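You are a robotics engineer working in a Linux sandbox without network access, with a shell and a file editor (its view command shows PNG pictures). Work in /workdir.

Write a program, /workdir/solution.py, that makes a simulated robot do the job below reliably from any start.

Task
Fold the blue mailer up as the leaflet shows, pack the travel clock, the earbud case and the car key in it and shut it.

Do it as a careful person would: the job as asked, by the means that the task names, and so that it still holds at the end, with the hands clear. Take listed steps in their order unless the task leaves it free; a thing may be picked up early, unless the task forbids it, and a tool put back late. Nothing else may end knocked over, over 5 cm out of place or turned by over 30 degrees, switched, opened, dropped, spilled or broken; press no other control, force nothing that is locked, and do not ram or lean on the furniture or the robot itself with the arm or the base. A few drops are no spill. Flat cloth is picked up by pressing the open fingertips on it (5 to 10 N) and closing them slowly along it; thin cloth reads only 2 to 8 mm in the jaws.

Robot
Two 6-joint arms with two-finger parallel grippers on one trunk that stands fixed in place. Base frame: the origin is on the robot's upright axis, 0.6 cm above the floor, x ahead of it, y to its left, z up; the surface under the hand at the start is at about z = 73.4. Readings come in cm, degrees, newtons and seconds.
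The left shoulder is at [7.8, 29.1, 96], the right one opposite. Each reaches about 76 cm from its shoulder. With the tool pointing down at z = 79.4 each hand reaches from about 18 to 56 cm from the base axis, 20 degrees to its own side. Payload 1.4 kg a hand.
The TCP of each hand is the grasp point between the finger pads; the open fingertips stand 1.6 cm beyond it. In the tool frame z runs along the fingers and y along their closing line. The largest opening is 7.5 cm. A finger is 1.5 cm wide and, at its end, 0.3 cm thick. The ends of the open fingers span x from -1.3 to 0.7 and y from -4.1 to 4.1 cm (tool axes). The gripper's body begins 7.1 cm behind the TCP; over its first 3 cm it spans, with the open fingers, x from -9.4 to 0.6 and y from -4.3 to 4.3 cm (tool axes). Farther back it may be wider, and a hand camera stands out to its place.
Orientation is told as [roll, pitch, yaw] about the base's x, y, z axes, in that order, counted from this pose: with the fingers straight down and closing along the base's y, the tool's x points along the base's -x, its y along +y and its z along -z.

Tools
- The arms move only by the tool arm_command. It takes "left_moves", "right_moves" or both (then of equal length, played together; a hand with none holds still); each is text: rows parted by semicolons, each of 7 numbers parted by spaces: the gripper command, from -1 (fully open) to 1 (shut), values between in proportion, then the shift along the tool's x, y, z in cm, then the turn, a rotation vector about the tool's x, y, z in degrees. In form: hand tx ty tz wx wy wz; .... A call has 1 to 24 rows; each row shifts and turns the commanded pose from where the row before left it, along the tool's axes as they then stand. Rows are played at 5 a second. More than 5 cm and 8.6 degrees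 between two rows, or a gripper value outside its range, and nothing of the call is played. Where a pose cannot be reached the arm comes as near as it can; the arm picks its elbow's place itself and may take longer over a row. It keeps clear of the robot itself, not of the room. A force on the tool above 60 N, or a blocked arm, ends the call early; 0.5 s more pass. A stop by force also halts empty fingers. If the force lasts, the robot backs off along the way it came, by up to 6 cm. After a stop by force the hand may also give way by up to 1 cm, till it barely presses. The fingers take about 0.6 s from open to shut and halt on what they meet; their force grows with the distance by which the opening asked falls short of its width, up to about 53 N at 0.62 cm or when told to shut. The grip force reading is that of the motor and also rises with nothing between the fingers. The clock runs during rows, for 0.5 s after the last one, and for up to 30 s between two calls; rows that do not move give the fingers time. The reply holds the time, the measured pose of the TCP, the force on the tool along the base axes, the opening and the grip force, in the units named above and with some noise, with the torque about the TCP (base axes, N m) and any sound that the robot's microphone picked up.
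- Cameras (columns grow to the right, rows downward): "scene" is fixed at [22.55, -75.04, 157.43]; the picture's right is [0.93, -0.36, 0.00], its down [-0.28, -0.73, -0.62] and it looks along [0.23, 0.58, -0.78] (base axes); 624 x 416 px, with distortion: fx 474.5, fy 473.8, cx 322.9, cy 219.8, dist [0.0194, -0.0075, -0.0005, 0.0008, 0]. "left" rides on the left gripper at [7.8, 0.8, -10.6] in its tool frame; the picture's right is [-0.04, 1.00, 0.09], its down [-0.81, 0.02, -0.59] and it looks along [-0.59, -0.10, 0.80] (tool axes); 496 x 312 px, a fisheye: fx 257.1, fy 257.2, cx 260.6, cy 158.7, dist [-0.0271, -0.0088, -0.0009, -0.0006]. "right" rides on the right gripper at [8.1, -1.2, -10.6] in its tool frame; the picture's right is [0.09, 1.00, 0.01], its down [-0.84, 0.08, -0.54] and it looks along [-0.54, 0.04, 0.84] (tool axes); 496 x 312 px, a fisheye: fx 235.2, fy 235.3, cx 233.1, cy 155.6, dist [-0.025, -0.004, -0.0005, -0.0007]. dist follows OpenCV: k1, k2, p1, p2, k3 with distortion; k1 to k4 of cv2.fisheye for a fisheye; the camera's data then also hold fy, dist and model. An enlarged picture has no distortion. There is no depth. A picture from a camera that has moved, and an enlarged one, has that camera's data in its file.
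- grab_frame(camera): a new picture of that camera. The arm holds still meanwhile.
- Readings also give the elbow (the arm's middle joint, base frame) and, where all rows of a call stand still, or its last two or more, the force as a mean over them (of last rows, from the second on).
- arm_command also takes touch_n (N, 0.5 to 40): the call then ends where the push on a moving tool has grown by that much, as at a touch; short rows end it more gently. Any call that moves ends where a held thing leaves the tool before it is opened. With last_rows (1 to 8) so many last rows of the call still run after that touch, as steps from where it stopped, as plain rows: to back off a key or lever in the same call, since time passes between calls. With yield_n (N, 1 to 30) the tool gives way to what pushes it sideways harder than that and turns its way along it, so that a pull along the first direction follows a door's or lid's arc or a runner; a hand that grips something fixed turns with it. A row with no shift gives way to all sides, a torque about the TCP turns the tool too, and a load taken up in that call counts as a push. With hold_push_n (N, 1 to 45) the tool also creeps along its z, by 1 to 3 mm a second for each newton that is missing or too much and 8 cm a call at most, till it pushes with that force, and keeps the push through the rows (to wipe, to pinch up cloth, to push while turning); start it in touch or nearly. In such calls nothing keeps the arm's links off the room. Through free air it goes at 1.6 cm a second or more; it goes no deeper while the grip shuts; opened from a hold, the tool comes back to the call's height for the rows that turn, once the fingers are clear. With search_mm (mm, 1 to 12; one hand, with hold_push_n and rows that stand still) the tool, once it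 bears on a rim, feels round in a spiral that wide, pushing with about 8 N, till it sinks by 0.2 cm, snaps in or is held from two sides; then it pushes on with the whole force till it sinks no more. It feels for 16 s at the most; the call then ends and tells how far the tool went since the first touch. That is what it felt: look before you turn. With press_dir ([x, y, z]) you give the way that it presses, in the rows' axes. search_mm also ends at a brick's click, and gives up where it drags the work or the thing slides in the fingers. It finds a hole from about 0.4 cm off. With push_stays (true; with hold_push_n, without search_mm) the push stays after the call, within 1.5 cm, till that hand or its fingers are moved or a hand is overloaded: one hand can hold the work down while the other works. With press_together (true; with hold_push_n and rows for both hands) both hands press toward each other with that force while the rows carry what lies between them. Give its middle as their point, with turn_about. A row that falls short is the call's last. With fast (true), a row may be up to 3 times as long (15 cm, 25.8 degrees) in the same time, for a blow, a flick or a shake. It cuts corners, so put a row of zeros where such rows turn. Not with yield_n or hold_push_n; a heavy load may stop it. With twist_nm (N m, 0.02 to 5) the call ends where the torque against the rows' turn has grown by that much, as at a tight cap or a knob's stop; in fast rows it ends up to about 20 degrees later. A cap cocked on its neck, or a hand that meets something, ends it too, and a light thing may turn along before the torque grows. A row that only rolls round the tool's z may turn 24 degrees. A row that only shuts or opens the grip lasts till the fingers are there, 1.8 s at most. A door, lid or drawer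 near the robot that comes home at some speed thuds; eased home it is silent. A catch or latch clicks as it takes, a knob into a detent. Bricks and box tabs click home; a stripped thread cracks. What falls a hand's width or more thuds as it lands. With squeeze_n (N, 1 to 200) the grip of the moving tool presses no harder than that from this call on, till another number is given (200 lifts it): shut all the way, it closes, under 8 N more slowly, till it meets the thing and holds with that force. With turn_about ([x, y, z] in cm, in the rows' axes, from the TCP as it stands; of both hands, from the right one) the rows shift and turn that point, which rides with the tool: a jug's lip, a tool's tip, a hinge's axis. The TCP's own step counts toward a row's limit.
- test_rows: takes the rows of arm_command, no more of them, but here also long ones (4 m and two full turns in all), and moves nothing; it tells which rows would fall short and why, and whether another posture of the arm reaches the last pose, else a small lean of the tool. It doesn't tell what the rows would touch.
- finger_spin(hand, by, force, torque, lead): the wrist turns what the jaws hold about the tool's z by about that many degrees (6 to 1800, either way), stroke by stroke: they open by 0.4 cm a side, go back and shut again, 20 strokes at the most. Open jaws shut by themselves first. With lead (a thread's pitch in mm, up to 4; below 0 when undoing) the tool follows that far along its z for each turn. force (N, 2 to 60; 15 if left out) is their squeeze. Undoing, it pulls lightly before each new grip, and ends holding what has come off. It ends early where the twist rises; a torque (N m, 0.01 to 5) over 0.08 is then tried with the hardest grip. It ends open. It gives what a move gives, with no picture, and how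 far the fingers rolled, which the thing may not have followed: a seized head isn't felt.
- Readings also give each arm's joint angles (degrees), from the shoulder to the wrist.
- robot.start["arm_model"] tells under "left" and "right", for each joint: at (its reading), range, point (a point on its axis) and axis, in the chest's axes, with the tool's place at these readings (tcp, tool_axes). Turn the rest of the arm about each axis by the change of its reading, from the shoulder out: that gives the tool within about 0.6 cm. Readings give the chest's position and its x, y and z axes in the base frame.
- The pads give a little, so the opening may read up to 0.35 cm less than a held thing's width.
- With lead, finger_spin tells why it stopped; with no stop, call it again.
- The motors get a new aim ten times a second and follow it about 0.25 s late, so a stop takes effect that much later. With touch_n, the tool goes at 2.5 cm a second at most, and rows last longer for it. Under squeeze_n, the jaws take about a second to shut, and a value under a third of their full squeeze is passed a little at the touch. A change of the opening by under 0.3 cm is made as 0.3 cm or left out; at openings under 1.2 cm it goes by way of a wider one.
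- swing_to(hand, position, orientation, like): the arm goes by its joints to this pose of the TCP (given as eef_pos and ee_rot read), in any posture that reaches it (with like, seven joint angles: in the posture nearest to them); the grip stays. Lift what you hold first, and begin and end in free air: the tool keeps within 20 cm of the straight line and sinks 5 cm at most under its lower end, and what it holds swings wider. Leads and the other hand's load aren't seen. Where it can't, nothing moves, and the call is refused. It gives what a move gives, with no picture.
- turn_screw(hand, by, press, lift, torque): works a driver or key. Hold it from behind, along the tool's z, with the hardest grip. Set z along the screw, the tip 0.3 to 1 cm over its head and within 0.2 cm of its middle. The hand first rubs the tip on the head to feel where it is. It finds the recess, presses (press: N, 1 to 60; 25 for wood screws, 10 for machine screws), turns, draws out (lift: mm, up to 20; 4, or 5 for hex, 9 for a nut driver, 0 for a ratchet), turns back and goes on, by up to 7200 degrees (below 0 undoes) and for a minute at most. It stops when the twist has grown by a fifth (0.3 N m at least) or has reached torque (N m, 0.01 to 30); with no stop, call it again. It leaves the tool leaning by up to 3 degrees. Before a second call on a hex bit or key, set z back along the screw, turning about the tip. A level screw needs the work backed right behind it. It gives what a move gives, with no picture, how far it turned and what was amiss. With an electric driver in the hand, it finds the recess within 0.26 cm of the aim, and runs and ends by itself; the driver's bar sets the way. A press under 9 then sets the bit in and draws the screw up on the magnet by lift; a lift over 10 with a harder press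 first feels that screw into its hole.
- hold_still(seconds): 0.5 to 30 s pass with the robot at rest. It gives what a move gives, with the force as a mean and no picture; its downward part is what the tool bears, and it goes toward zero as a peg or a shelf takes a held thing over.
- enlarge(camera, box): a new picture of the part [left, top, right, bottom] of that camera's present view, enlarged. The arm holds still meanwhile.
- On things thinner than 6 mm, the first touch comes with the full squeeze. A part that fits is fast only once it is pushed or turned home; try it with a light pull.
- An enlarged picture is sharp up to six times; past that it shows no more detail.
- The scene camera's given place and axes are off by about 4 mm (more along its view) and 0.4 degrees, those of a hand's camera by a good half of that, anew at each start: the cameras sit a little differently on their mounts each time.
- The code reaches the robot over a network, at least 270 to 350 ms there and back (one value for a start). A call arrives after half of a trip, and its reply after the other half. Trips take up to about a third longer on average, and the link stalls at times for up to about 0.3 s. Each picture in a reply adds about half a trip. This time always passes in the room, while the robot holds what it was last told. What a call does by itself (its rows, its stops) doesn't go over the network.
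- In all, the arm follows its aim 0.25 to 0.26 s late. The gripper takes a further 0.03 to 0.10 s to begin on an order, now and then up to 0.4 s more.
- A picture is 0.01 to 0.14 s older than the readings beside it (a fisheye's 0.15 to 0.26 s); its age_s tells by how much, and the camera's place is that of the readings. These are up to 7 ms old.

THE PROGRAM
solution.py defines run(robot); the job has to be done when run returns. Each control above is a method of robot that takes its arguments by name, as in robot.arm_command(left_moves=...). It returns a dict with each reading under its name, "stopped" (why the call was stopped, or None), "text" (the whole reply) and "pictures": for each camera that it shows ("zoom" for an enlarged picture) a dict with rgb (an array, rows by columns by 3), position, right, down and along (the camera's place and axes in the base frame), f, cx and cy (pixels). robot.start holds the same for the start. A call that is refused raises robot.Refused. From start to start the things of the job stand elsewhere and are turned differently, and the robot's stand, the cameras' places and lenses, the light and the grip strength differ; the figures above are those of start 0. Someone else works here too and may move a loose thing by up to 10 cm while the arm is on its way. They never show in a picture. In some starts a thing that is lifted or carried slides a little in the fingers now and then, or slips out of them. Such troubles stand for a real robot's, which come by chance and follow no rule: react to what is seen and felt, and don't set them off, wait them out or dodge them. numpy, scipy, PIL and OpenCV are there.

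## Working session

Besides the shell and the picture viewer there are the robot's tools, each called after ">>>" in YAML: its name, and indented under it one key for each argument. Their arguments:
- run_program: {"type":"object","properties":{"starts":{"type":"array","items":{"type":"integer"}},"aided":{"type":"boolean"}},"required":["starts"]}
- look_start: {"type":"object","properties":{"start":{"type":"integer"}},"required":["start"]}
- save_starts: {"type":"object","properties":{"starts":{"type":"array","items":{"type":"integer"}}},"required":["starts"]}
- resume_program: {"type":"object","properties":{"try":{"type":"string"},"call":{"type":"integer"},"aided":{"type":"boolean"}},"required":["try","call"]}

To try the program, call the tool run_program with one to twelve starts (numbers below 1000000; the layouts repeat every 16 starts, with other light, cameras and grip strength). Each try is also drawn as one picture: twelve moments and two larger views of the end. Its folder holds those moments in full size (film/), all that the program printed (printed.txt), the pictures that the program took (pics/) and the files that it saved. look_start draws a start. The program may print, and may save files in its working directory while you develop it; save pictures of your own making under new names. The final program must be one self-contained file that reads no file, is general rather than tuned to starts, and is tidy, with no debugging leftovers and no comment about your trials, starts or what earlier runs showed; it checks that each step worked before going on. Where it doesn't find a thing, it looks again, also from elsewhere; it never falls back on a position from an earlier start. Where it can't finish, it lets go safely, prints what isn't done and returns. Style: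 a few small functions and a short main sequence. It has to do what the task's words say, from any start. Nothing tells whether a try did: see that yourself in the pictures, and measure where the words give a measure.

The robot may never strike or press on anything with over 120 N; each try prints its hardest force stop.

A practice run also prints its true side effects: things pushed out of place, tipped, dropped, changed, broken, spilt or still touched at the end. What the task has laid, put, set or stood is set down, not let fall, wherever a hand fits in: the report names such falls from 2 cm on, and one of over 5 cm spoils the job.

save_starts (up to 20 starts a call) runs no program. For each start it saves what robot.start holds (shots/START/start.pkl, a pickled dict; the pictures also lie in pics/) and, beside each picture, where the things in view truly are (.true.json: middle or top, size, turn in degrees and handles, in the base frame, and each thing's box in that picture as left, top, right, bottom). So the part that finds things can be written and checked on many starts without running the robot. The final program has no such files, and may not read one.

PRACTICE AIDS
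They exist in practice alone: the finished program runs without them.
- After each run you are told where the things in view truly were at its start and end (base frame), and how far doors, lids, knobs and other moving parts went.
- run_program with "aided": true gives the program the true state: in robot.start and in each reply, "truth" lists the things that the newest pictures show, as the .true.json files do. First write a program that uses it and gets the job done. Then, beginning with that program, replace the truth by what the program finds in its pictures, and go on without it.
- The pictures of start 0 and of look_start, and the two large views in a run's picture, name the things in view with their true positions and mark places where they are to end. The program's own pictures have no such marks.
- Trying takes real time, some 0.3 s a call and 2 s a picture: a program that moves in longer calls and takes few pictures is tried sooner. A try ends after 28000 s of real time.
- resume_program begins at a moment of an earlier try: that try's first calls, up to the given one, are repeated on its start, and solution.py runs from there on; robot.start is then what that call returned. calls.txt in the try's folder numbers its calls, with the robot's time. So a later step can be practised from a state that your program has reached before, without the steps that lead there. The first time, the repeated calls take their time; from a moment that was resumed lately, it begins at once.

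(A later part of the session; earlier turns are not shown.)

>>> run_program:
  starts: [40,42,44,46,48,49,50,51,52,53,54,55]
  aided: true

```text
start 40: the program ran to its end; ended at 1619 s after 828 calls; force stops 0; side effects: none; picture: runs/097_start40/film.png
truly, at the start (base frame, cm): blue mailer middle [40.1, 9.6, 73.5], turned -112.0 degrees; travel clock middle [52.6, 41.3, 74.2], turned -87.0 degrees; blue mailer inside top [40.5, 9.4, 73.7], turned -112.0 degrees; earbud case middle [25.8, 42.6, 74.5], turned -94.0 degrees; car key middle [44.0, -30.2, 74.2], turned -148.0 degrees; blue mailer left front ear middle [36.5, 24.2, 73.5], turned to -0.0 degrees (shut 90.0, open 0.0); blue mailer left inner wall middle [47.7, 28.0, 73.5], turned to 0.0 degrees (shut 90.0, open 0.0); blue mailer left wall top middle [46.4, 24.8, 73.5], turned to 0.0 degrees (shut 90.0, open 0.0); blue mailer left outer wall middle [45.1, 21.6, 73.5], turned to -0.0 degrees (shut 90.0, open 0.0); blue mailer front wall middle [31.8, 13.0, 73.5], turned to 0.0 degrees (shut 90.0, open 0.0); blue mailer left back ear middle [53.0, 17.4, 73.5], turned to 0.0 degrees (shut 90.0, open 0.0); blue mailer back wall middle [48.5, 6.1, 73.5], turned to -0.0 degrees (shut 90.0, open 0.0); blue mailer left lid wing middle [61.0, 12.9, 73.5], turned to 0.0 degrees (shut 90.0, open 0.0); blue mailer right front ear middle [27.3, 1.7, 73.5], turned to -0.0 degrees (shut 90.0, open 0.0); blue mailer right outer wall middle [35.2, -2.5, 73.5], turned to -0.0 degrees (shut 90.0, open 0.0); blue mailer lid middle [56.7, 2.7, 73.5], turned to -0.0 degrees (shut 90.0, open 0.0)
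truly, at the end (base frame, cm): blue mailer middle [40.5, 0.2, 73.5], turned -93.0 degrees; blue mailer right wall top middle [40.0, -9.3, 79.9], turned to 81.8 degrees (shut 90.0, open 0.0); blue mailer left wall top middle [40.9, 9.7, 79.9], turned to 78.1 degrees (shut 90.0, open 0.0); blue mailer left front ear middle [37.6, 9.8, 76.6], turned to 89.5 degrees (shut 90.0, open 0.0); blue mailer right outer wall middle [40.0, -9.6, 76.7], turned to 89.6 degrees (shut 90.0, open 0.0); blue mailer right inner wall middle [40.1, -8.9, 76.8], turned to 97.5 degrees (shut 90.0, open 0.0); blue mailer left outer wall middle [40.9, 10.0, 76.7], turned to 89.7 degrees (shut 90.0, open 0.0); blue mailer left lid wing middle [41.0, 8.8, 77.2], turned to 92.8 degrees (shut 90.0, open 0.0); blue mailer left inner wall middle [40.9, 9.3, 76.9], turned to 101.1 degrees (shut 90.0, open 0.0); blue mailer lid middle [40.5, 0.2, 79.6], turned to 91.2 degrees (shut 90.0, open 0.0); blue mailer front wall middle [34.6, 0.5, 76.6], turned to 89.3 degrees (shut 90.0, open 0.0); blue mailer tuck flap middle [34.9, 0.5, 76.5], turned to 88.3 degrees (shut 90.0, open 0.0); blue mailer back wall middle [46.3, -0.1, 76.7], turned to 91.1 degrees (shut 90.0, open 0.0)
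truly, parts that move: blue mailer left front ear turns from 90 (shut) to 0 (open) degrees: -0 at the start, -0 to 168.5 on the way, 89.5 at the end; blue mailer left inner wall turns from 90 (shut) to 0 (open) degrees: 0 at the start, -0.1 to 111.4 on the way, 101.1 at the end; blue mailer left wall top turns from 90 (shut) to 0 (open) degrees: 0 at the start, -2.9 to 79.4 on the way, 78.1 at the end; blue mailer left outer wall turns from 90 (shut) to 0 (open) degrees: -0 at the start, -0 to 90.4 on the way, 89.7 at the end; blue mailer front wall turns from 90 (shut) to 0 (open) degrees: 0 at the start, 0 to 91.2 on the way, 89.3 at the end; blue mailer left back ear turns from 90 (shut) to 0 (open) degrees: 0 at the start, -78.9 to 172 on the way, 89.5 at the end; blue mailer back wall turns from 90 (shut) to 0 (open) degrees: -0 at the start, -0.1 to 161.9 on the way, 91.1 at the end; blue mailer left lid wing turns from 90 (shut) to 0 (open) degrees: 0 at the start, 0 to 172 on the way, 92.8 at the end
The mailer is folded, packed and shut.

start 42: the program ran to its end; ended at 1323 s after 715 calls; force stops 0; side effects: none; picture: runs/097_start42/film.png
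truly, at the start (base frame, cm): blue mailer middle [33.4, -5.0, 73.8], turned -154.0 degrees; travel clock middle [43.1, 26.6, 74.6], turned -70.0 degrees; blue mailer inside top [33.6, -5.3, 73.9], turned -154.0 degrees; earbud case middle [24.6, -55.1, 74.6], turned -145.0 degrees; car key middle [26.9, 30.9, 74.5], turned -154.0 degrees; blue mailer back wall middle [37.5, -13.1, 73.8], turned to -0.0 degrees (shut 90.0, open 0.0); blue mailer lid middle [41.4, -21.1, 73.8], turned to -0.0 degrees (shut 90.0, open 0.0); blue mailer left front ear middle [40.3, 8.4, 73.8], turned to -0.0 degrees (shut 90.0, open 0.0); blue mailer right back ear middle [26.5, -18.4, 73.8], turned to 0.0 degrees (shut 90.0, open 0.0); blue mailer right lid wing middle [31.5, -26.0, 73.8], turned to 0.0 degrees (shut 90.0, open 0.0); blue mailer front wall middle [29.4, 3.1, 73.8], turned to 0.0 degrees (shut 90.0, open 0.0); blue mailer right outer wall middle [21.8, -10.8, 73.8], turned to -0.0 degrees (shut 90.0, open 0.0); blue mailer tuck flap middle [45.2, -28.7, 73.8], turned to -0.0 degrees (shut 90.0, open 0.0); blue mailer left lid wing middle [51.3, -16.2, 73.8], turned to 0.0 degrees (shut 90.0, open 0.0); blue mailer left back ear middle [48.2, -7.6, 73.8], turned to 0.0 degrees (shut 90.0, open 0.0); blue mailer right wall top middle [18.7, -12.3, 73.8], turned to -0.0 degrees (shut 90.0, open 0.0)
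truly, at the end (base frame, cm): blue mailer middle [40.8, -0.4, 73.8], turned -94.0 degrees; blue mailer right wall top middle [40.0, -9.9, 80.1], turned to 81.3 degrees (shut 90.0, open 0.0); blue mailer right outer wall middle [40.0, -10.2, 77.0], turned to 89.6 degrees (shut 90.0, open 0.0); blue mailer right lid wing middle [40.1, -9.0, 77.5], turned to 92.3 degrees (shut 90.0, open 0.0); blue mailer right inner wall middle [40.1, -9.5, 77.1], turned to 98.0 degrees (shut 90.0, open 0.0); blue mailer left wall top middle [41.5, 9.1, 80.2], turned to 77.6 degrees (shut 90.0, open 0.0); blue mailer left outer wall middle [41.5, 9.4, 77.0], turned to 89.7 degrees (shut 90.0, open 0.0); blue mailer left inner wall middle [41.4, 8.7, 77.1], turned to 101.6 degrees (shut 90.0, open 0.0); blue mailer lid middle [40.8, -0.4, 79.8], turned to 91.1 degrees (shut 90.0, open 0.0); blue mailer front wall middle [34.8, 0.1, 76.9], turned to 89.2 degrees (shut 90.0, open 0.0); blue mailer back wall middle [46.6, -0.8, 76.9], turned to 91.2 degrees (shut 90.0, open 0.0)
truly, parts that move: blue mailer back wall turns from 90 (shut) to 0 (open) degrees: -0 at the start, -0 to 161.7 on the way, 91.2 at the end; blue mailer lid turns from 90 (shut) to 0 (open) degrees: -0 at the start, -34.4 to 91.1 on the way, 91.1 at the end; blue mailer left front ear turns from 90 (shut) to 0 (open) degrees: -0 at the start, -0 to 165.2 on the way, 89.5 at the end; blue mailer right back ear turns from 90 (shut) to 0 (open) degrees: 0 at the start, -78.9 to 160.9 on the way, 89.5 at the end; blue mailer right lid wing turns from 90 (shut) to 0 (open) degrees: 0 at the start, 0 to 172 on the way, 92.3 at the end; blue mailer front wall turns from 90 (shut) to 0 (open) degrees: 0 at the start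, 0 to 91.2 on the way, 89.2 at the end; blue mailer right outer wall turns from 90 (shut) to 0 (open) degrees: -0 at the start, -0 to 89.9 on the way, 89.6 at the end; blue mailer tuck flap turns from 90 (shut) to 0 (open) degrees: -0 at the start, -42.9 to 115.3 on the way, 88.5 at the end
The mailer is folded, packed and shut.

start 44: the program ran to its end; ended at 1499 s after 788 calls; force stops 0; side effects: none; picture: runs/097_start44/film.png
truly, at the start (base frame, cm): blue mailer middle [32.7, -16.3, 73.8], turned -70.0 degrees; travel clock middle [51.1, 13.7, 74.6], turned 74.0 degrees; blue mailer inside top [33.1, -16.1, 74.0], turned -70.0 degrees; earbud case middle [36.9, 17.1, 74.7], turned 121.0 degrees; car key middle [32.8, -40.7, 74.5], turned 161.0 degrees; blue mailer left inner wall middle [25.8, 2.4, 73.8], turned to 0.0 degrees (shut 90.0, open 0.0); blue mailer left wall top middle [27.0, -0.8, 73.8], turned to 0.0 degrees (shut 90.0, open 0.0); blue mailer left outer wall middle [28.2, -4.1, 73.8], turned to -0.0 degrees (shut 90.0, open 0.0); blue mailer left back ear middle [36.9, -1.8, 73.8], turned to 0.0 degrees (shut 90.0, open 0.0); blue mailer left front ear middle [20.2, -8.0, 73.8], turned to -0.0 degrees (shut 90.0, open 0.0); blue mailer right outer wall middle [37.3, -28.4, 73.8], turned to -0.0 degrees (shut 90.0, open 0.0); blue mailer front wall middle [24.3, -19.4, 73.8], turned to 0.0 degrees (shut 90.0, open 0.0); blue mailer right front ear middle [28.6, -30.7, 73.8], turned to -0.0 degrees (shut 90.0, open 0.0); blue mailer left lid wing middle [45.8, 0.4, 73.8], turned to 0.0 degrees (shut 90.0, open 0.0); blue mailer right wall top middle [38.5, -31.7, 73.8], turned to 0.0 degrees (shut 90.0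, open 0.0); blue mailer back wall middle [41.2, -13.1, 73.8], turned to -0.0 degrees (shut 90.0, open 0.0)
truly, at the end (base frame, cm): blue mailer right wall top middle [41.9, -9.8, 80.2], turned to 81.1 degrees (shut 90.0, open 0.0); blue mailer left wall top middle [41.1, 9.2, 80.2], turned to 81.8 degrees (shut 90.0, open 0.0); blue mailer right outer wall middle [41.9, -10.1, 77.0], turned to 89.6 degrees (shut 90.0, open 0.0); blue mailer left outer wall middle [41.1, 9.5, 77.0], turned to 89.6 degrees (shut 90.0, open 0.0); blue mailer right lid wing middle [41.9, -8.9, 77.6], turned to 92.7 degrees (shut 90.0, open 0.0); blue mailer right inner wall middle [41.9, -9.4, 77.1], turned to 98.2 degrees (shut 90.0, open 0.0); blue mailer left inner wall middle [41.1, 8.8, 77.1], turned to 97.5 degrees (shut 90.0, open 0.0); blue mailer front wall middle [35.5, -0.6, 77.0], turned to 89.2 degrees (shut 90.0, open 0.0); blue mailer tuck flap middle [35.8, -0.6, 76.9], turned to 88.5 degrees (shut 90.0, open 0.0); blue mailer lid middle [41.5, -0.3, 79.9], turned to 91.1 degrees (shut 90.0, open 0.0); blue mailer back wall middle [47.3, -0.1, 77.0], turned to 91.2 degrees (shut 90.0, open 0.0)
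truly, parts that move: blue mailer left inner wall turns from 90 (shut) to 0 (open) degrees: 0 at the start, 0 to 100.7 on the way, 97.5 at the end; blue mailer left wall top turns from 90 (shut) to 0 (open) degrees: 0 at the start, -1.3 to 95.8 on the way, 81.8 at the end; blue mailer left outer wall turns from 90 (shut) to 0 (open) degrees: -0 at the start, -0 to 90.1 on the way, 89.6 at the end; blue mailer left back ear turns from 90 (shut) to 0 (open) degrees: 0 at the start, -78.9 to 159.6 on the way, 89.5 at the end; blue mailer left front ear turns from 90 (shut) to 0 (open) degrees: -0 at the start, -0 to 165.9 on the way, 89.5 at the end; blue mailer right outer wall turns from 90 (shut) to 0 (open) degrees: -0 at the start, -0.2 to 90 on the way, 89.6 at the end; blue mailer front wall turns from 90 (shut) to 0 (open) degrees: 0 at the start, 0 to 91.2 on the way, 89.2 at the end; blue mailer right front ear turns from 90 (shut) to 0 (open) degrees: -0 at the start, -0 to 163.9 on the way, 89.5 at the end
The mailer is folded, packed and shut.

start 46: the program ran to its end; ended at 1377 s after 726 calls; force stops 0; side effects: none; picture: runs/097_start46/film.png
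truly, at the start (base frame, cm): blue mailer middle [45.1, -18.6, 73.7], turned 5.0 degrees; travel clock middle [40.4, 19.6, 74.4], turned 134.0 degrees; blue mailer inside top [45.0, -18.2, 73.8], turned 5.0 degrees; earbud case middle [31.4, 6.6, 74.5], turned 115.0 degrees; car key middle [58.4, -41.1, 74.4], turned -160.0 degrees; blue mailer left lid wing middle [32.6, -1.5, 73.7], turned to 0.0 degrees (shut 90.0, open 0.0); blue mailer tuck flap middle [42.9, 7.8, 73.7], turned to -0.0 degrees (shut 90.0, open 0.0); blue mailer lid middle [43.6, -0.7, 73.7], turned to -0.0 degrees (shut 90.0, open 0.0); blue mailer left front ear middle [33.7, -28.4, 73.7], turned to -0.0 degrees (shut 90.0, open 0.0); blue mailer left back ear middle [32.2, -10.7, 73.7], turned to 0.0 degrees (shut 90.0, open 0.0); blue mailer left wall top middle [28.6, -19.9, 73.7], turned to -0.0 degrees (shut 90.0, open 0.0); blue mailer left outer wall middle [32.1, -19.6, 73.7], turned to -0.0 degrees (shut 90.0, open 0.0); blue mailer left inner wall middle [25.2, -20.2, 73.7], turned to -0.0 degrees (shut 90.0, open 0.0); blue mailer back wall middle [44.3, -9.5, 73.7], turned to -0.0 degrees (shut 90.0, open 0.0); blue mailer front wall middle [45.8, -27.6, 73.7], turned to 0.0 degrees (shut 90.0, open 0.0); blue mailer right lid wing middle [54.6, 0.3, 73.7], turned to 0.0 degrees (shut 90.0, open 0.0)
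truly, at the end (base frame, cm): blue mailer middle [40.8, 0.9, 73.7], turned -86.0 degrees; blue mailer left wall top middle [40.1, 10.4, 80.1], turned to 80.6 degrees (shut 90.0, open 0.0); blue mailer right wall top middle [41.4, -8.6, 80.1], turned to 82.1 degrees (shut 90.0, open 0.0); blue mailer left outer wall middle [40.1, 10.8, 76.9], turned to 89.6 degrees (shut 90.0, open 0.0); blue mailer right front ear middle [38.1, -8.8, 76.8], turned to 89.5 degrees (shut 90.0, open 0.0); blue mailer left inner wall middle [40.1, 10.0, 77.0], turned to 98.7 degrees (shut 90.0, open 0.0); blue mailer right outer wall middle [41.5, -8.9, 76.9], turned to 89.6 degrees (shut 90.0, open 0.0); blue mailer right lid wing middle [41.4, -7.6, 77.4], turned to 92.5 degrees (shut 90.0, open 0.0); blue mailer right inner wall middle [41.4, -8.2, 77.0], turned to 97.2 degrees (shut 90.0, open 0.0); blue mailer lid middle [40.8, 0.9, 79.8], turned to 91.1 degrees (shut 90.0, open 0.0); blue mailer front wall middle [34.8, 0.5, 76.8], turned to 89.2 degrees (shut 90.0, open 0.0); blue mailer tuck flap middle [35.1, 0.5, 76.7], turned to 88.5 degrees (shut 90.0, open 0.0); blue mailer back wall middle [46.6, 1.3, 76.9], turned to 91.2 degrees (shut 90.0, open 0.0)
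truly, parts that move: blue mailer left lid wing turns from 90 (shut) to 0 (open) degrees: 0 at the start, 0 to 172 on the way, 91.9 at the end; blue mailer tuck flap turns from 90 (shut) to 0 (open) degrees: -0 at the start, -40.3 to 117.8 on the way, 88.5 at the end; blue mailer lid turns from 90 (shut) to 0 (open) degrees: -0 at the start, -33.6 to 91.1 on the way, 91.1 at the end; blue mailer left front ear turns from 90 (shut) to 0 (open) degrees: -0 at the start, -0 to 164.9 on the way, 89.5 at the end; blue mailer left back ear turns from 90 (shut) to 0 (open) degrees: 0 at the start, -78.9 to 158.9 on the way, 89.5 at the end; blue mailer left wall top turns from 90 (shut) to 0 (open) degrees: -0 at the start, -1.4 to 93.3 on the way, 80.6 at the end; blue mailer left outer wall turns from 90 (shut) to 0 (open) degrees: -0 at the start, -0 to 90.4 on the way, 89.6 at the end; blue mailer left inner wall turns from 90 (shut) to 0 (open) degrees: -0 at the start, -0 to 109.3 on the way, 98.7 at the end
The mailer is folded, packed and shut.

start 48: the program ran to its end; ended at 1361 s after 718 calls; force stops 0; side effects: none; picture: runs/097_start48/film.png
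truly, at the start (base frame, cm): blue mailer middle [46.4, -9.7, 73.6], turned -19.0 degrees; travel clock middle [44.8, -46.6, 74.3], turned -26.0 degrees; blue mailer inside top [46.5, -9.3, 73.7], turned -19.0 degrees; earbud case middle [61.3, 28.1, 74.4], turned 6.0 degrees; car key middle [39.0, 36.4, 74.3], turned -29.0 degrees; blue mailer left front ear middle [32.0, -14.1, 73.6], turned to -0.0 degrees (shut 90.0, open 0.0); blue mailer front wall middle [43.4, -18.2, 73.6], turned to 0.0 degrees (shut 90.0, open 0.0); blue mailer left back ear middle [37.9, 2.7, 73.6], turned to 0.0 degrees (shut 90.0, open 0.0); blue mailer left lid wing middle [41.9, 10.9, 73.6], turned to 0.0 degrees (shut 90.0, open 0.0); blue mailer left outer wall middle [34.1, -5.4, 73.6], turned to -0.0 degrees (shut 90.0, open 0.0); blue mailer left inner wall middle [27.6, -3.2, 73.6], turned to 0.0 degrees (shut 90.0, open 0.0); blue mailer left wall top middle [30.8, -4.3, 73.6], turned to -0.0 degrees (shut 90.0, open 0.0); blue mailer right front ear middle [54.9, -22.1, 73.6], turned to -0.0 degrees (shut 90.0, open 0.0); blue mailer lid middle [52.3, 7.3, 73.6], turned to -0.0 degrees (shut 90.0, open 0.0); blue mailer back wall middle [49.4, -1.1, 73.6], turned to -0.0 degrees (shut 90.0, open 0.0); blue mailer tuck flap middle [55.0, 15.3, 73.6], turned to -0.0 degrees (shut 90.0, open 0.0)
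truly, at the end (base frame, cm): blue mailer right wall top middle [40.5, -9.4, 79.9], turned to 80.8 degrees (shut 90.0, open 0.0); blue mailer left wall top middle [39.7, 9.6, 79.9], turned to 84.0 degrees (shut 90.0, open 0.0); blue mailer right outer wall middle [40.5, -9.7, 76.8], turned to 89.6 degrees (shut 90.0, open 0.0); blue mailer right lid wing middle [40.5, -8.5, 77.3], turned to 92.4 degrees (shut 90.0, open 0.0); blue mailer right inner wall middle [40.4, -9.0, 76.9], turned to 98.5 degrees (shut 90.0, open 0.0); blue mailer left outer wall middle [39.7, 10.0, 76.8], turned to 89.6 degrees (shut 90.0, open 0.0); blue mailer left inner wall middle [39.7, 9.2, 76.9], turned to 95.3 degrees (shut 90.0, open 0.0); blue mailer lid middle [40.1, 0.1, 79.6], turned to 91.1 degrees (shut 90.0, open 0.0); blue mailer front wall middle [34.1, -0.1, 76.7], turned to 89.2 degrees (shut 90.0, open 0.0); blue mailer back wall middle [45.9, 0.3, 76.7], turned to 91.2 degrees (shut 90.0, open 0.0)
truly, parts that move: blue mailer left front ear turns from 90 (shut) to 0 (open) degrees: -0 at the start, -0 to 164 on the way, 89.5 at the end; blue mailer front wall turns from 90 (shut) to 0 (open) degrees: 0 at the start, 0 to 91.2 on the way, 89.2 at the end; blue mailer left back ear turns from 90 (shut) to 0 (open) degrees: 0 at the start, -78.9 to 161.6 on the way, 89.5 at the end; blue mailer left lid wing turns from 90 (shut) to 0 (open) degrees: 0 at the start, 0 to 172 on the way, 92.4 at the end; blue mailer left outer wall turns from 90 (shut) to 0 (open) degrees: -0 at the start, -0 to 90.4 on the way, 89.6 at the end; blue mailer left inner wall turns from 90 (shut) to 0 (open) degrees: 0 at the start, 0 to 111 on the way, 95.3 at the end; blue mailer left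 wall top turns from 90 (shut) to 0 (open) degrees: -0 at the start, -1.2 to 98.6 on the way, 84 at the end; blue mailer right front ear turns from 90 (shut) to 0 (open) degrees: -0 at the start, -0 to 164 on the way, 89.5 at the end
The mailer is folded, packed and shut.

start 49: the program ran to its end; ended at 1402 s after 720 calls; force stops 0; side effects: none; picture: runs/097_start49/film.png
truly, at the start (base frame, cm): blue mailer middle [38.7, 1.2, 74.9], turned 134.0 degrees; travel clock middle [47.5, 41.3, 75.7], turned -116.0 degrees; blue mailer inside top [38.5, 0.9, 75.0], turned 134.0 degrees; earbud case middle [32.5, 33.0, 75.9], turned -58.0 degrees; car key middle [49.3, -26.0, 75.6], turned 49.0 degrees; blue mailer back wall middle [32.2, -5.1, 74.9], turned to -0.0 degrees (shut 90.0, open 0.0); blue mailer lid middle [25.8, -11.3, 74.9], turned to -0.0 degrees (shut 90.0, open 0.0); blue mailer left back ear middle [40.8, -13.8, 74.9], turned to 0.0 degrees (shut 90.0, open 0.0); blue mailer right front ear middle [36.7, 16.1, 74.9], turned to -0.0 degrees (shut 90.0, open 0.0); blue mailer right inner wall middle [24.9, 15.5, 74.9], turned to 0.0 degrees (shut 90.0, open 0.0); blue mailer left lid wing middle [33.5, -19.3, 74.9], turned to 0.0 degrees (shut 90.0, open 0.0); blue mailer right wall top middle [27.3, 13.0, 74.9], turned to 0.0 degrees (shut 90.0, open 0.0); blue mailer right outer wall middle [29.7, 10.5, 74.9], turned to -0.0 degrees (shut 90.0, open 0.0); blue mailer right back ear middle [23.9, 3.7, 74.9], turned to 0.0 degrees (shut 90.0, open 0.0); blue mailer right lid wing middle [18.1, -3.4, 74.9], turned to 0.0 degrees (shut 90.0, open 0.0); blue mailer left outer wall middle [47.8, -8.2, 74.9], turned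 to -0.0 degrees (shut 90.0, open 0.0)
truly, at the end (base frame, cm): blue mailer middle [39.3, 0.0, 74.9], turned -92.0 degrees; blue mailer left wall top middle [39.6, 9.5, 81.3], turned to 79.7 degrees (shut 90.0, open 0.0); blue mailer right wall top middle [39.0, -9.5, 81.2], turned to 81.8 degrees (shut 90.0, open 0.0); blue mailer left outer wall middle [39.6, 9.8, 78.1], turned to 89.7 degrees (shut 90.0, open 0.0); blue mailer left inner wall middle [39.6, 9.1, 78.2], turned to 99.6 degrees (shut 90.0, open 0.0); blue mailer right outer wall middle [39.0, -9.9, 78.1], turned to 89.6 degrees (shut 90.0, open 0.0); blue mailer right lid wing middle [39.1, -8.6, 78.6], turned to 92.6 degrees (shut 90.0, open 0.0); blue mailer right inner wall middle [39.0, -9.2, 78.2], turned to 97.5 degrees (shut 90.0, open 0.0); blue mailer lid middle [39.4, 0.0, 81.0], turned to 91.1 degrees (shut 90.0, open 0.0); blue mailer front wall middle [33.4, 0.2, 78.0], turned to 89.2 degrees (shut 90.0, open 0.0); blue mailer tuck flap middle [33.7, 0.2, 77.9], turned to 88.5 degrees (shut 90.0, open 0.0); blue mailer back wall middle [45.2, -0.2, 78.1], turned to 91.2 degrees (shut 90.0, open 0.0)
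truly, parts that move: blue mailer back wall turns from 90 (shut) to 0 (open) degrees: -0 at the start, -0 to 161.6 on the way, 91.2 at the end; blue mailer lid turns from 90 (shut) to 0 (open) degrees: -0 at the start, -34.7 to 91.1 on the way, 91.1 at the end; blue mailer left back ear turns from 90 (shut) to 0 (open) degrees: 0 at the start, -78.9 to 170.8 on the way, 89.5 at the end; blue mailer right front ear turns from 90 (shut) to 0 (open) degrees: -0 at the start, -0 to 165.6 on the way, 89.5 at the end; blue mailer right inner wall turns from 90 (shut) to 0 (open) degrees: 0 at the start, 0 to 100.8 on the way, 97.5 at the end; blue mailer left lid wing turns from 90 (shut) to 0 (open) degrees: 0 at the start, 0 to 172 on the way, 90.7 at the end; blue mailer right wall top turns from 90 (shut) to 0 (open) degrees: 0 at the start, -2.5 to 93.9 on the way, 81.8 at the end; blue mailer right outer wall turns from 90 (shut) to 0 (open) degrees: -0 at the start, -0 to 90.4 on the way, 89.6 at the end
The mailer is folded, packed and shut.

start 50: the program ran to its end; ended at 1453 s after 743 calls; force stops 0; side effects: none; picture: runs/097_start50/film.png
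truly, at the start (base frame, cm): blue mailer middle [41.0, -8.5, 74.6], turned 156.0 degrees; travel clock middle [41.0, 29.2, 75.3], turned 43.0 degrees; blue mailer inside top [40.8, -8.8, 74.7], turned 156.0 degrees; earbud case middle [32.4, -47.2, 75.4], turned -59.0 degrees; car key middle [48.2, 14.0, 75.3], turned 43.0 degrees; blue mailer back wall middle [37.2, -16.7, 74.6], turned to -0.0 degrees (shut 90.0, open 0.0); blue mailer right front ear middle [33.6, 4.6, 74.6], turned to -0.0 degrees (shut 90.0, open 0.0); blue mailer lid middle [33.6, -24.8, 74.6], turned to -0.0 degrees (shut 90.0, open 0.0); blue mailer right back ear middle [26.2, -11.6, 74.6], turned to 0.0 degrees (shut 90.0, open 0.0); blue mailer right outer wall middle [29.1, -3.1, 74.6], turned to -0.0 degrees (shut 90.0, open 0.0); blue mailer right wall top middle [25.9, -1.7, 74.6], turned to 0.0 degrees (shut 90.0, open 0.0); blue mailer right inner wall middle [22.8, -0.3, 74.6], turned to 0.0 degrees (shut 90.0, open 0.0); blue mailer right lid wing middle [23.5, -20.4, 74.6], turned to 0.0 degrees (shut 90.0, open 0.0); blue mailer left back ear middle [48.3, -21.6, 74.6], turned to 0.0 degrees (shut 90.0, open 0.0); blue mailer front wall middle [44.7, -0.3, 74.6], turned to 0.0 degrees (shut 90.0, open 0.0); blue mailer left lid wing middle [43.6, -29.4, 74.6], turned to 0.0 degrees (shut 90.0, open 0.0)
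truly, at the end (base frame, cm): blue mailer middle [39.8, -0.2, 74.6], turned -96.0 degrees; blue mailer right wall top middle [38.9, -9.7, 80.9], turned to 81.7 degrees (shut 90.0, open 0.0); blue mailer left wall top middle [40.7, 9.3, 80.9], turned to 81.0 degrees (shut 90.0, open 0.0); blue mailer right outer wall middle [38.9, -10.0, 77.7], turned to 89.6 degrees (shut 90.0, open 0.0); blue mailer right lid wing middle [39.0, -8.8, 78.3], turned to 92.4 degrees (shut 90.0, open 0.0); blue mailer left front ear middle [37.4, 9.6, 77.6], turned to 89.5 degrees (shut 90.0, open 0.0); blue mailer right inner wall middle [38.9, -9.3, 77.9], turned to 97.6 degrees (shut 90.0, open 0.0); blue mailer left outer wall middle [40.8, 9.6, 77.7], turned to 89.6 degrees (shut 90.0, open 0.0); blue mailer left inner wall middle [40.7, 8.9, 77.9], turned to 98.2 degrees (shut 90.0, open 0.0); blue mailer lid middle [39.8, -0.2, 80.6], turned to 91.1 degrees (shut 90.0, open 0.0); blue mailer front wall middle [33.9, 0.4, 77.7], turned to 89.2 degrees (shut 90.0, open 0.0); blue mailer tuck flap middle [34.2, 0.3, 77.6], turned to 88.5 degrees (shut 90.0, open 0.0); blue mailer back wall middle [45.6, -0.8, 77.7], turned to 91.2 degrees (shut 90.0, open 0.0)
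truly, parts that move: blue mailer back wall turns from 90 (shut) to 0 (open) degrees: -0 at the start, -0.2 to 161.6 on the way, 91.2 at the end; blue mailer right front ear turns from 90 (shut) to 0 (open) degrees: -0 at the start, -0 to 165.4 on the way, 89.5 at the end; blue mailer lid turns from 90 (shut) to 0 (open) degrees: -0 at the start, -34.2 to 91.1 on the way, 91.1 at the end; blue mailer right back ear turns from 90 (shut) to 0 (open) degrees: 0 at the start, -78.9 to 162.4 on the way, 89.5 at the end; blue mailer right outer wall turns from 90 (shut) to 0 (open) degrees: -0 at the start, -0 to 90.4 on the way, 89.6 at the end; blue mailer right wall top turns from 90 (shut) to 0 (open) degrees: 0 at the start, 0 to 99.2 on the way, 81.7 at the end; blue mailer right inner wall turns from 90 (shut) to 0 (open) degrees: 0 at the start, 0 to 100 on the way, 97.6 at the end; blue mailer right lid wing turns from 90 (shut) to 0 (open) degrees: 0 at the start, 0 to 172 on the way, 92.4 at the end
The mailer is folded, packed and shut.

start 51: the program ran to its end; ended at 1416 s after 746 calls; force stops 0; side effects: none; picture: runs/097_start51/film.png
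truly, at the start (base frame, cm): blue mailer middle [35.9, 3.2, 74.3], turned -28.0 degrees; travel clock middle [57.9, 32.2, 75.0], turned 135.0 degrees; blue mailer inside top [36.1, 3.6, 74.5], turned -28.0 degrees; earbud case middle [42.0, -22.6, 75.2], turned 22.0 degrees; car key middle [37.5, 34.1, 75.0], turned -110.0 degrees; blue mailer front wall middle [31.7, -4.7, 74.3], turned to 0.0 degrees (shut 90.0, open 0.0); blue mailer right front ear middle [42.4, -10.4, 74.3], turned to -0.0 degrees (shut 90.0, open 0.0); blue mailer left lid wing middle [34.8, 24.3, 74.3], turned to 0.0 degrees (shut 90.0, open 0.0); blue mailer left front ear middle [21.0, 1.1, 74.3], turned to -0.0 degrees (shut 90.0, open 0.0); blue mailer right outer wall middle [47.4, -3.0, 74.3], turned to -0.0 degrees (shut 90.0, open 0.0); blue mailer left back ear middle [29.5, 16.8, 74.3], turned to 0.0 degrees (shut 90.0, open 0.0); blue mailer right wall top middle [50.5, -4.6, 74.3], turned to 0.0 degrees (shut 90.0, open 0.0); blue mailer lid middle [44.5, 19.0, 74.3], turned to -0.0 degrees (shut 90.0, open 0.0); blue mailer left outer wall middle [24.5, 9.4, 74.3], turned to -0.0 degrees (shut 90.0, open 0.0); blue mailer back wall middle [40.2, 11.2, 74.3], turned to -0.0 degrees (shut 90.0, open 0.0); blue mailer right inner wall middle [53.5, -6.2, 74.3], turned to 0.0 degrees (shut 90.0, open 0.0)
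truly, at the end (base frame, cm): blue mailer right wall top middle [40.7, -9.2, 80.7], turned to 81.9 degrees (shut 90.0, open 0.0); blue mailer left wall top middle [40.3, 9.9, 80.7], turned to 82.0 degrees (shut 90.0, open 0.0); blue mailer right outer wall middle [40.7, -9.5, 77.5], turned to 89.6 degrees (shut 90.0, open 0.0); blue mailer left outer wall middle [40.3, 10.2, 77.5], turned to 89.6 degrees (shut 90.0, open 0.0); blue mailer left lid wing middle [40.4, 9.0, 78.1], turned to 91.9 degrees (shut 90.0, open 0.0); blue mailer right inner wall middle [40.7, -8.8, 77.6], turned to 97.4 degrees (shut 90.0, open 0.0); blue mailer left inner wall middle [40.4, 9.5, 77.6], turned to 97.3 degrees (shut 90.0, open 0.0); blue mailer lid middle [40.6, 0.3, 80.4], turned to 91.1 degrees (shut 90.0, open 0.0); blue mailer front wall middle [34.6, 0.2, 77.5], turned to 89.2 degrees (shut 90.0, open 0.0)
truly, parts that move: blue mailer front wall turns from 90 (shut) to 0 (open) degrees: 0 at the start, 0 to 91.2 on the way, 89.2 at the end; blue mailer right front ear turns from 90 (shut) to 0 (open) degrees: -0 at the start, -0 to 166.5 on the way, 89.5 at the end; blue mailer left lid wing turns from 90 (shut) to 0 (open) degrees: 0 at the start, 0 to 172 on the way, 91.9 at the end; blue mailer left front ear turns from 90 (shut) to 0 (open) degrees: -0 at the start, -0 to 166.9 on the way, 89.5 at the end; blue mailer right outer wall turns from 90 (shut) to 0 (open) degrees: -0 at the start, -0.1 to 90.4 on the way, 89.6 at the end; blue mailer left back ear turns from 90 (shut) to 0 (open) degrees: 0 at the start, -78.9 to 161.5 on the way, 89.5 at the end; blue mailer right wall top turns from 90 (shut) to 0 (open) degrees: 0 at the start, 0 to 99 on the way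, 81.9 at the end; blue mailer lid turns from 90 (shut) to 0 (open) degrees: -0 at the start, -34.7 to 91.1 on the way, 91.1 at the end
The mailer is folded, packed and shut.

start 52: the program ran to its end; ended at 1443 s after 780 calls; force stops 0; side effects: none; picture: runs/097_start52/film.png
truly, at the start (base frame, cm): blue mailer middle [35.0, -4.7, 74.8], turned -98.0 degrees; travel clock middle [38.6, -32.9, 75.5], turned 42.0 degrees; blue mailer inside top [35.4, -4.7, 74.9], turned -98.0 degrees; earbud case middle [41.7, 24.9, 75.7], turned -108.0 degrees; car key middle [32.5, 30.9, 75.5], turned 95.0 degrees; blue mailer right outer wall middle [33.2, -17.6, 74.8], turned to -0.0 degrees (shut 90.0, open 0.0); blue mailer right wall top middle [32.8, -21.0, 74.8], turned to 0.0 degrees (shut 90.0, open 0.0); blue mailer right back ear middle [42.2, -17.9, 74.8], turned to 0.0 degrees (shut 90.0, open 0.0); blue mailer right inner wall middle [32.3, -24.4, 74.8], turned to 0.0 degrees (shut 90.0, open 0.0); blue mailer right front ear middle [24.5, -15.5, 74.8], turned to -0.0 degrees (shut 90.0, open 0.0); blue mailer back wall middle [44.0, -5.9, 74.8], turned to -0.0 degrees (shut 90.0, open 0.0); blue mailer right lid wing middle [51.3, -18.0, 74.8], turned to 0.0 degrees (shut 90.0, open 0.0); blue mailer front wall middle [26.0, -3.5, 74.8], turned to 0.0 degrees (shut 90.0, open 0.0); blue mailer left front ear middle [27.8, 8.5, 74.8], turned to -0.0 degrees (shut 90.0, open 0.0); blue mailer left inner wall middle [37.7, 15.1, 74.8], turned to 0.0 degrees (shut 90.0, open 0.0); blue mailer left wall top middle [37.2, 11.7, 74.8], turned to 0.0 degrees (shut 90.0, open 0.0)
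truly, at the end (base frame, cm): blue mailer middle [41.6, -1.1, 74.8], turned -93.0 degrees; blue mailer right wall top middle [41.1, -10.6, 81.1], turned to 82.3 degrees (shut 90.0, open 0.0); blue mailer left wall top middle [42.0, 8.4, 81.1], turned to 80.9 degrees (shut 90.0, open 0.0); blue mailer right outer wall middle [41.1, -10.9, 77.9], turned to 89.6 degrees (shut 90.0, open 0.0); blue mailer right lid wing middle [41.2, -9.7, 78.5], turned to 92.7 degrees (shut 90.0, open 0.0); blue mailer right inner wall middle [41.1, -10.2, 78.1], turned to 97.0 degrees (shut 90.0, open 0.0); blue mailer left front ear middle [38.7, 8.6, 77.8], turned to 89.5 degrees (shut 90.0, open 0.0); blue mailer left outer wall middle [42.0, 8.8, 77.9], turned to 89.6 degrees (shut 90.0, open 0.0); blue mailer left lid wing middle [42.0, 7.5, 78.5], turned to 92.8 degrees (shut 90.0, open 0.0); blue mailer left inner wall middle [42.0, 8.0, 78.1], turned to 98.4 degrees (shut 90.0, open 0.0); blue mailer lid middle [41.6, -1.1, 80.8], turned to 91.2 degrees (shut 90.0, open 0.0); blue mailer front wall middle [35.6, -0.8, 77.9], turned to 89.3 degrees (shut 90.0, open 0.0); blue mailer tuck flap middle [35.9, -0.8, 77.8], turned to 88.3 degrees (shut 90.0, open 0.0); blue mailer back wall middle [47.4, -1.3, 77.9], turned to 91.1 degrees (shut 90.0, open 0.0)
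truly, parts that move: blue mailer right outer wall turns from 90 (shut) to 0 (open) degrees: -0 at the start, -0 to 90.2 on the way, 89.6 at the end; blue mailer right wall top turns from 90 (shut) to 0 (open) degrees: 0 at the start, -0.6 to 92.6 on the way, 82.3 at the end; blue mailer right back ear turns from 90 (shut) to 0 (open) degrees: 0 at the start, -78.8 to 160.2 on the way, 89.5 at the end; blue mailer right inner wall turns from 90 (shut) to 0 (open) degrees: 0 at the start, 0 to 104.9 on the way, 97 at the end; blue mailer right front ear turns from 90 (shut) to 0 (open) degrees: -0 at the start, -0 to 164.9 on the way, 89.5 at the end; blue mailer back wall turns from 90 (shut) to 0 (open) degrees: -0 at the start, -0.1 to 161.5 on the way, 91.1 at the end; blue mailer right lid wing turns from 90 (shut) to 0 (open) degrees: 0 at the start, 0 to 172 on the way, 92.7 at the end; blue mailer front wall turns from 90 (shut) to 0 (open) degrees: 0 at the start, 0 to 91.2 on the way, 89.3 at the end
The mailer is folded, packed and shut.

start 53: the program ran to its end; ended at 1410 s after 738 calls; force stops 0; side effects: none; picture: runs/097_start53/film.png
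truly, at the start (base frame, cm): blue mailer middle [40.4, 3.4, 74.9], turned 67.0 degrees; travel clock middle [33.0, 50.4, 75.6], turned -67.0 degrees; blue mailer inside top [40.1, 3.5, 75.0], turned 67.0 degrees; earbud case middle [56.9, -20.5, 75.8], turned -88.0 degrees; car key middle [33.3, 37.8, 75.6], turned 10.0 degrees; blue mailer left back ear middle [27.5, -4.4, 74.9], turned to 0.0 degrees (shut 90.0, open 0.0); blue mailer left lid wing middle [19.6, 0.1, 74.9], turned to 0.0 degrees (shut 90.0, open 0.0); blue mailer left outer wall middle [35.4, -8.6, 74.9], turned to -0.0 degrees (shut 90.0, open 0.0); blue mailer left wall top middle [34.1, -11.9, 74.9], turned to 0.0 degrees (shut 90.0, open 0.0); blue mailer back wall middle [32.1, 6.8, 74.9], turned to -0.0 degrees (shut 90.0, open 0.0); blue mailer left inner wall middle [32.8, -15.0, 74.9], turned to 0.0 degrees (shut 90.0, open 0.0); blue mailer right lid wing middle [28.1, 20.5, 74.9], turned to 0.0 degrees (shut 90.0, open 0.0); blue mailer lid middle [23.9, 10.3, 74.9], turned to -0.0 degrees (shut 90.0, open 0.0); blue mailer right back ear middle [36.9, 18.0, 74.9], turned to 0.0 degrees (shut 90.0, open 0.0); blue mailer left front ear middle [44.0, -11.3, 74.9], turned to -0.0 degrees (shut 90.0, open 0.0); blue mailer tuck flap middle [16.0, 13.5, 74.9], turned to -0.0 degrees (shut 90.0, open 0.0)
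truly, at the end (base frame, cm): blue mailer left wall top middle [41.2, 9.6, 81.2], turned to 81.4 degrees (shut 90.0, open 0.0); blue mailer right wall top middle [42.5, -9.4, 81.2], turned to 81.3 degrees (shut 90.0, open 0.0); blue mailer left front ear middle [37.9, 9.4, 77.9], turned to 89.5 degrees (shut 90.0, open 0.0); blue mailer left outer wall middle [41.2, 9.9, 78.1], turned to 89.6 degrees (shut 90.0, open 0.0); blue mailer left lid wing middle [41.4, 8.7, 78.6], turned to 92.8 degrees (shut 90.0, open 0.0); blue mailer left inner wall middle [41.3, 9.2, 78.2], turned to 97.9 degrees (shut 90.0, open 0.0); blue mailer right outer wall middle [42.5, -9.7, 78.1], turned to 89.6 degrees (shut 90.0, open 0.0); blue mailer right lid wing middle [42.5, -8.5, 78.6], turned to 92.8 degrees (shut 90.0, open 0.0); blue mailer right inner wall middle [42.4, -9.0, 78.2], turned to 98.0 degrees (shut 90.0, open 0.0); blue mailer front wall middle [35.9, -0.3, 78.0], turned to 89.2 degrees (shut 90.0, open 0.0); blue mailer lid middle [41.9, 0.1, 81.0], turned to 91.1 degrees (shut 90.0, open 0.0); blue mailer back wall middle [47.7, 0.5, 78.1], turned to 91.2 degrees (shut 90.0, open 0.0)
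truly, parts that move: blue mailer left back ear turns from 90 (shut) to 0 (open) degrees: 0 at the start, -78.7 to 162.1 on the way, 89.5 at the end; blue mailer left lid wing turns from 90 (shut) to 0 (open) degrees: 0 at the start, 0 to 172 on the way, 92.8 at the end; blue mailer left outer wall turns from 90 (shut) to 0 (open) degrees: -0 at the start, -0.2 to 90.4 on the way, 89.6 at the end; blue mailer left wall top turns from 90 (shut) to 0 (open) degrees: 0 at the start, -1.1 to 97.7 on the way, 81.4 at the end; blue mailer back wall turns from 90 (shut) to 0 (open) degrees: -0 at the start, -0 to 161.5 on the way, 91.2 at the end; blue mailer left inner wall turns from 90 (shut) to 0 (open) degrees: 0 at the start, 0 to 109.5 on the way, 97.9 at the end; blue mailer right lid wing turns from 90 (shut) to 0 (open) degrees: 0 at the start, 0 to 172 on the way, 92.8 at the end; blue mailer lid turns from 90 (shut) to 0 (open) degrees: -0 at the start, -33.7 to 91.1 on the way, 91.1 at the end
The mailer is folded, packed and shut.

start 54: the program ran to its end; ended at 1448 s after 760 calls; force stops 0; side effects: none; picture: runs/097_start54/film.png
truly, at the start (base frame, cm): blue mailer middle [27.8, -13.5, 74.3], turned -83.0 degrees; travel clock middle [50.8, -32.3, 75.2], turned 165.0 degrees; blue mailer inside top [28.2, -13.4, 74.5], turned -83.0 degrees; earbud case middle [56.5, 26.9, 75.3], turned -12.0 degrees; car key middle [28.6, 15.7, 75.0], turned 151.0 degrees; blue mailer left inner wall middle [25.3, 6.3, 74.3], turned to 0.0 degrees (shut 90.0, open 0.0); blue mailer left wall top middle [25.7, 2.9, 74.3], turned to 0.0 degrees (shut 90.0, open 0.0); blue mailer left back ear middle [35.1, -0.3, 74.3], turned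 to 0.0 degrees (shut 90.0, open 0.0); blue mailer right outer wall middle [29.4, -26.4, 74.3], turned to -0.0 degrees (shut 90.0, open 0.0); blue mailer left outer wall middle [26.2, -0.6, 74.3], turned to -0.0 degrees (shut 90.0, open 0.0); blue mailer right back ear middle [38.2, -24.4, 74.3], turned to 0.0 degrees (shut 90.0, open 0.0); blue mailer right wall top middle [29.9, -29.8, 74.3], turned to 0.0 degrees (shut 90.0, open 0.0); blue mailer right inner wall middle [30.3, -33.2, 74.3], turned to 0.0 degrees (shut 90.0, open 0.0); blue mailer left lid wing middle [44.3, -0.3, 74.3], turned to 0.0 degrees (shut 90.0, open 0.0); blue mailer right front ear middle [20.5, -26.6, 74.3], turned to -0.0 degrees (shut 90.0, open 0.0); blue mailer back wall middle [36.8, -12.3, 74.3], turned to -0.0 degrees (shut 90.0, open 0.0)
truly, at the end (base frame, cm): blue mailer middle [40.6, 0.9, 74.3], turned -87.0 degrees; blue mailer left wall top middle [40.1, 10.4, 80.7], turned to 83.8 degrees (shut 90.0, open 0.0); blue mailer right wall top middle [41.0, -8.6, 80.7], turned to 81.8 degrees (shut 90.0, open 0.0); blue mailer left outer wall middle [40.1, 10.7, 77.5], turned to 89.6 degrees (shut 90.0, open 0.0); blue mailer left lid wing middle [40.2, 9.5, 78.1], turned to 91.9 degrees (shut 90.0, open 0.0); blue mailer right outer wall middle [41.0, -8.9, 77.5], turned to 89.6 degrees (shut 90.0, open 0.0); blue mailer left inner wall middle [40.1, 10.0, 77.6], turned to 95.5 degrees (shut 90.0, open 0.0); blue mailer right inner wall middle [41.0, -8.2, 77.6], turned to 97.5 degrees (shut 90.0, open 0.0); blue mailer lid middle [40.6, 0.9, 80.4], turned to 91.1 degrees (shut 90.0, open 0.0); blue mailer front wall middle [34.6, 0.6, 77.5], turned to 89.2 degrees (shut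 90.0, open 0.0); blue mailer tuck flap middle [34.9, 0.6, 77.4], turned to 88.5 degrees (shut 90.0, open 0.0); blue mailer back wall middle [46.4, 1.2, 77.5], turned to 91.2 degrees (shut 90.0, open 0.0)
truly, parts that move: blue mailer left inner wall turns from 90 (shut) to 0 (open) degrees: 0 at the start, 0 to 103.2 on the way, 95.5 at the end; blue mailer left wall top turns from 90 (shut) to 0 (open) degrees: 0 at the start, -1.3 to 95.8 on the way, 83.8 at the end; blue mailer left back ear turns from 90 (shut) to 0 (open) degrees: 0 at the start, -78.9 to 161.8 on the way, 89.5 at the end; blue mailer right outer wall turns from 90 (shut) to 0 (open) degrees: -0 at the start, -0 to 90.4 on the way, 89.6 at the end; blue mailer left outer wall turns from 90 (shut) to 0 (open) degrees: -0 at the start, -0.1 to 90.4 on the way, 89.6 at the end; blue mailer right back ear turns from 90 (shut) to 0 (open) degrees: 0 at the start, -78.9 to 169.6 on the way, 89.5 at the end; blue mailer right wall top turns from 90 (shut) to 0 (open) degrees: 0 at the start, -0.4 to 81.8 on the way, 81.8 at the end; blue mailer right inner wall turns from 90 (shut) to 0 (open) degrees: 0 at the start, 0 to 108.4 on the way, 97.5 at the end
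The mailer is folded, packed and shut.

start 55: the program ran to its end; ended at 1619 s after 841 calls; force stops 0; side effects: none; picture: runs/097_start55/film.png
truly, at the start (base frame, cm): blue mailer middle [46.9, -29.8, 74.8], turned -45.0 degrees; travel clock middle [53.5, -2.4, 75.6], turned 61.0 degrees; blue mailer inside top [47.2, -29.6, 75.0], turned -45.0 degrees; earbud case middle [51.2, 7.0, 75.8], turned 103.0 degrees; car key middle [37.8, -56.0, 75.5], turned -99.0 degrees; blue mailer left front ear middle [32.1, -27.6, 74.8], turned to -0.0 degrees (shut 90.0, open 0.0); blue mailer front wall middle [40.6, -36.2, 74.8], turned to 0.0 degrees (shut 90.0, open 0.0); blue mailer left outer wall middle [37.7, -20.7, 74.8], turned to -0.0 degrees (shut 90.0, open 0.0); blue mailer left wall top middle [35.3, -18.2, 74.8], turned to -0.0 degrees (shut 90.0, open 0.0); blue mailer left inner wall middle [32.8, -15.8, 74.8], turned to 0.0 degrees (shut 90.0, open 0.0); blue mailer right front ear middle [49.3, -44.7, 74.8], turned to -0.0 degrees (shut 90.0, open 0.0); blue mailer left back ear middle [44.6, -15.0, 74.8], turned to 0.0 degrees (shut 90.0, open 0.0); blue mailer back wall middle [53.3, -23.4, 74.8], turned to -0.0 degrees (shut 90.0, open 0.0); blue mailer right outer wall middle [56.2, -39.0, 74.8], turned to -0.0 degrees (shut 90.0, open 0.0); blue mailer right wall top middle [58.6, -41.5, 74.8], turned to 0.0 degrees (shut 90.0, open 0.0); blue mailer right back ear middle [61.8, -32.1, 74.8], turned to 0.0 degrees (shut 90.0, open 0.0)
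truly, at the end (base frame, cm): blue mailer middle [40.4, 0.0, 74.8], turned -89.0 degrees; blue mailer left wall top middle [40.3, 9.5, 81.2], turned to 82.6 degrees (shut 90.0, open 0.0); blue mailer right wall top middle [40.6, -9.6, 81.2], turned to 77.6 degrees (shut 90.0, open 0.0); blue mailer left outer wall middle [40.2, 9.8, 78.0], turned to 89.6 degrees (shut 90.0, open 0.0); blue mailer left inner wall middle [40.3, 9.1, 78.1], turned to 96.7 degrees (shut 90.0, open 0.0); blue mailer right outer wall middle [40.6, -9.9, 78.0], turned to 89.7 degrees (shut 90.0, open 0.0); blue mailer right lid wing middle [40.6, -8.6, 78.6], turned to 92.7 degrees (shut 90.0, open 0.0); blue mailer right inner wall middle [40.6, -9.2, 78.2], turned to 101.6 degrees (shut 90.0, open 0.0); blue mailer lid middle [40.4, 0.0, 80.9], turned to 91.1 degrees (shut 90.0, open 0.0); blue mailer front wall middle [34.5, -0.1, 78.0], turned to 89.2 degrees (shut 90.0, open 0.0); blue mailer tuck flap middle [34.8, -0.1, 77.9], turned to 88.5 degrees (shut 90.0, open 0.0); blue mailer back wall middle [46.3, 0.1, 78.0], turned to 91.2 degrees (shut 90.0, open 0.0)
truly, parts that move: blue mailer left front ear turns from 90 (shut) to 0 (open) degrees: -0 at the start, -0 to 165.2 on the way, 89.5 at the end; blue mailer front wall turns from 90 (shut) to 0 (open) degrees: 0 at the start, 0 to 91.2 on the way, 89.2 at the end; blue mailer left outer wall turns from 90 (shut) to 0 (open) degrees: -0 at the start, -0.5 to 90.4 on the way, 89.6 at the end; blue mailer left wall top turns from 90 (shut) to 0 (open) degrees: -0 at the start, -2.1 to 94.7 on the way, 82.6 at the end; blue mailer left inner wall turns from 90 (shut) to 0 (open) degrees: 0 at the start, -0.1 to 100.6 on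 the way, 96.7 at the end; blue mailer right front ear turns from 90 (shut) to 0 (open) degrees: -0 at the start, -0.1 to 164.6 on the way, 89.5 at the end; blue mailer left back ear turns from 90 (shut) to 0 (open) degrees: 0 at the start, -78.9 to 162 on the way, 89.5 at the end; blue mailer back wall turns from 90 (shut) to 0 (open) degrees: -0 at the start, -0 to 161.7 on the way, 91.2 at the end
The mailer is folded, packed and shut.
```

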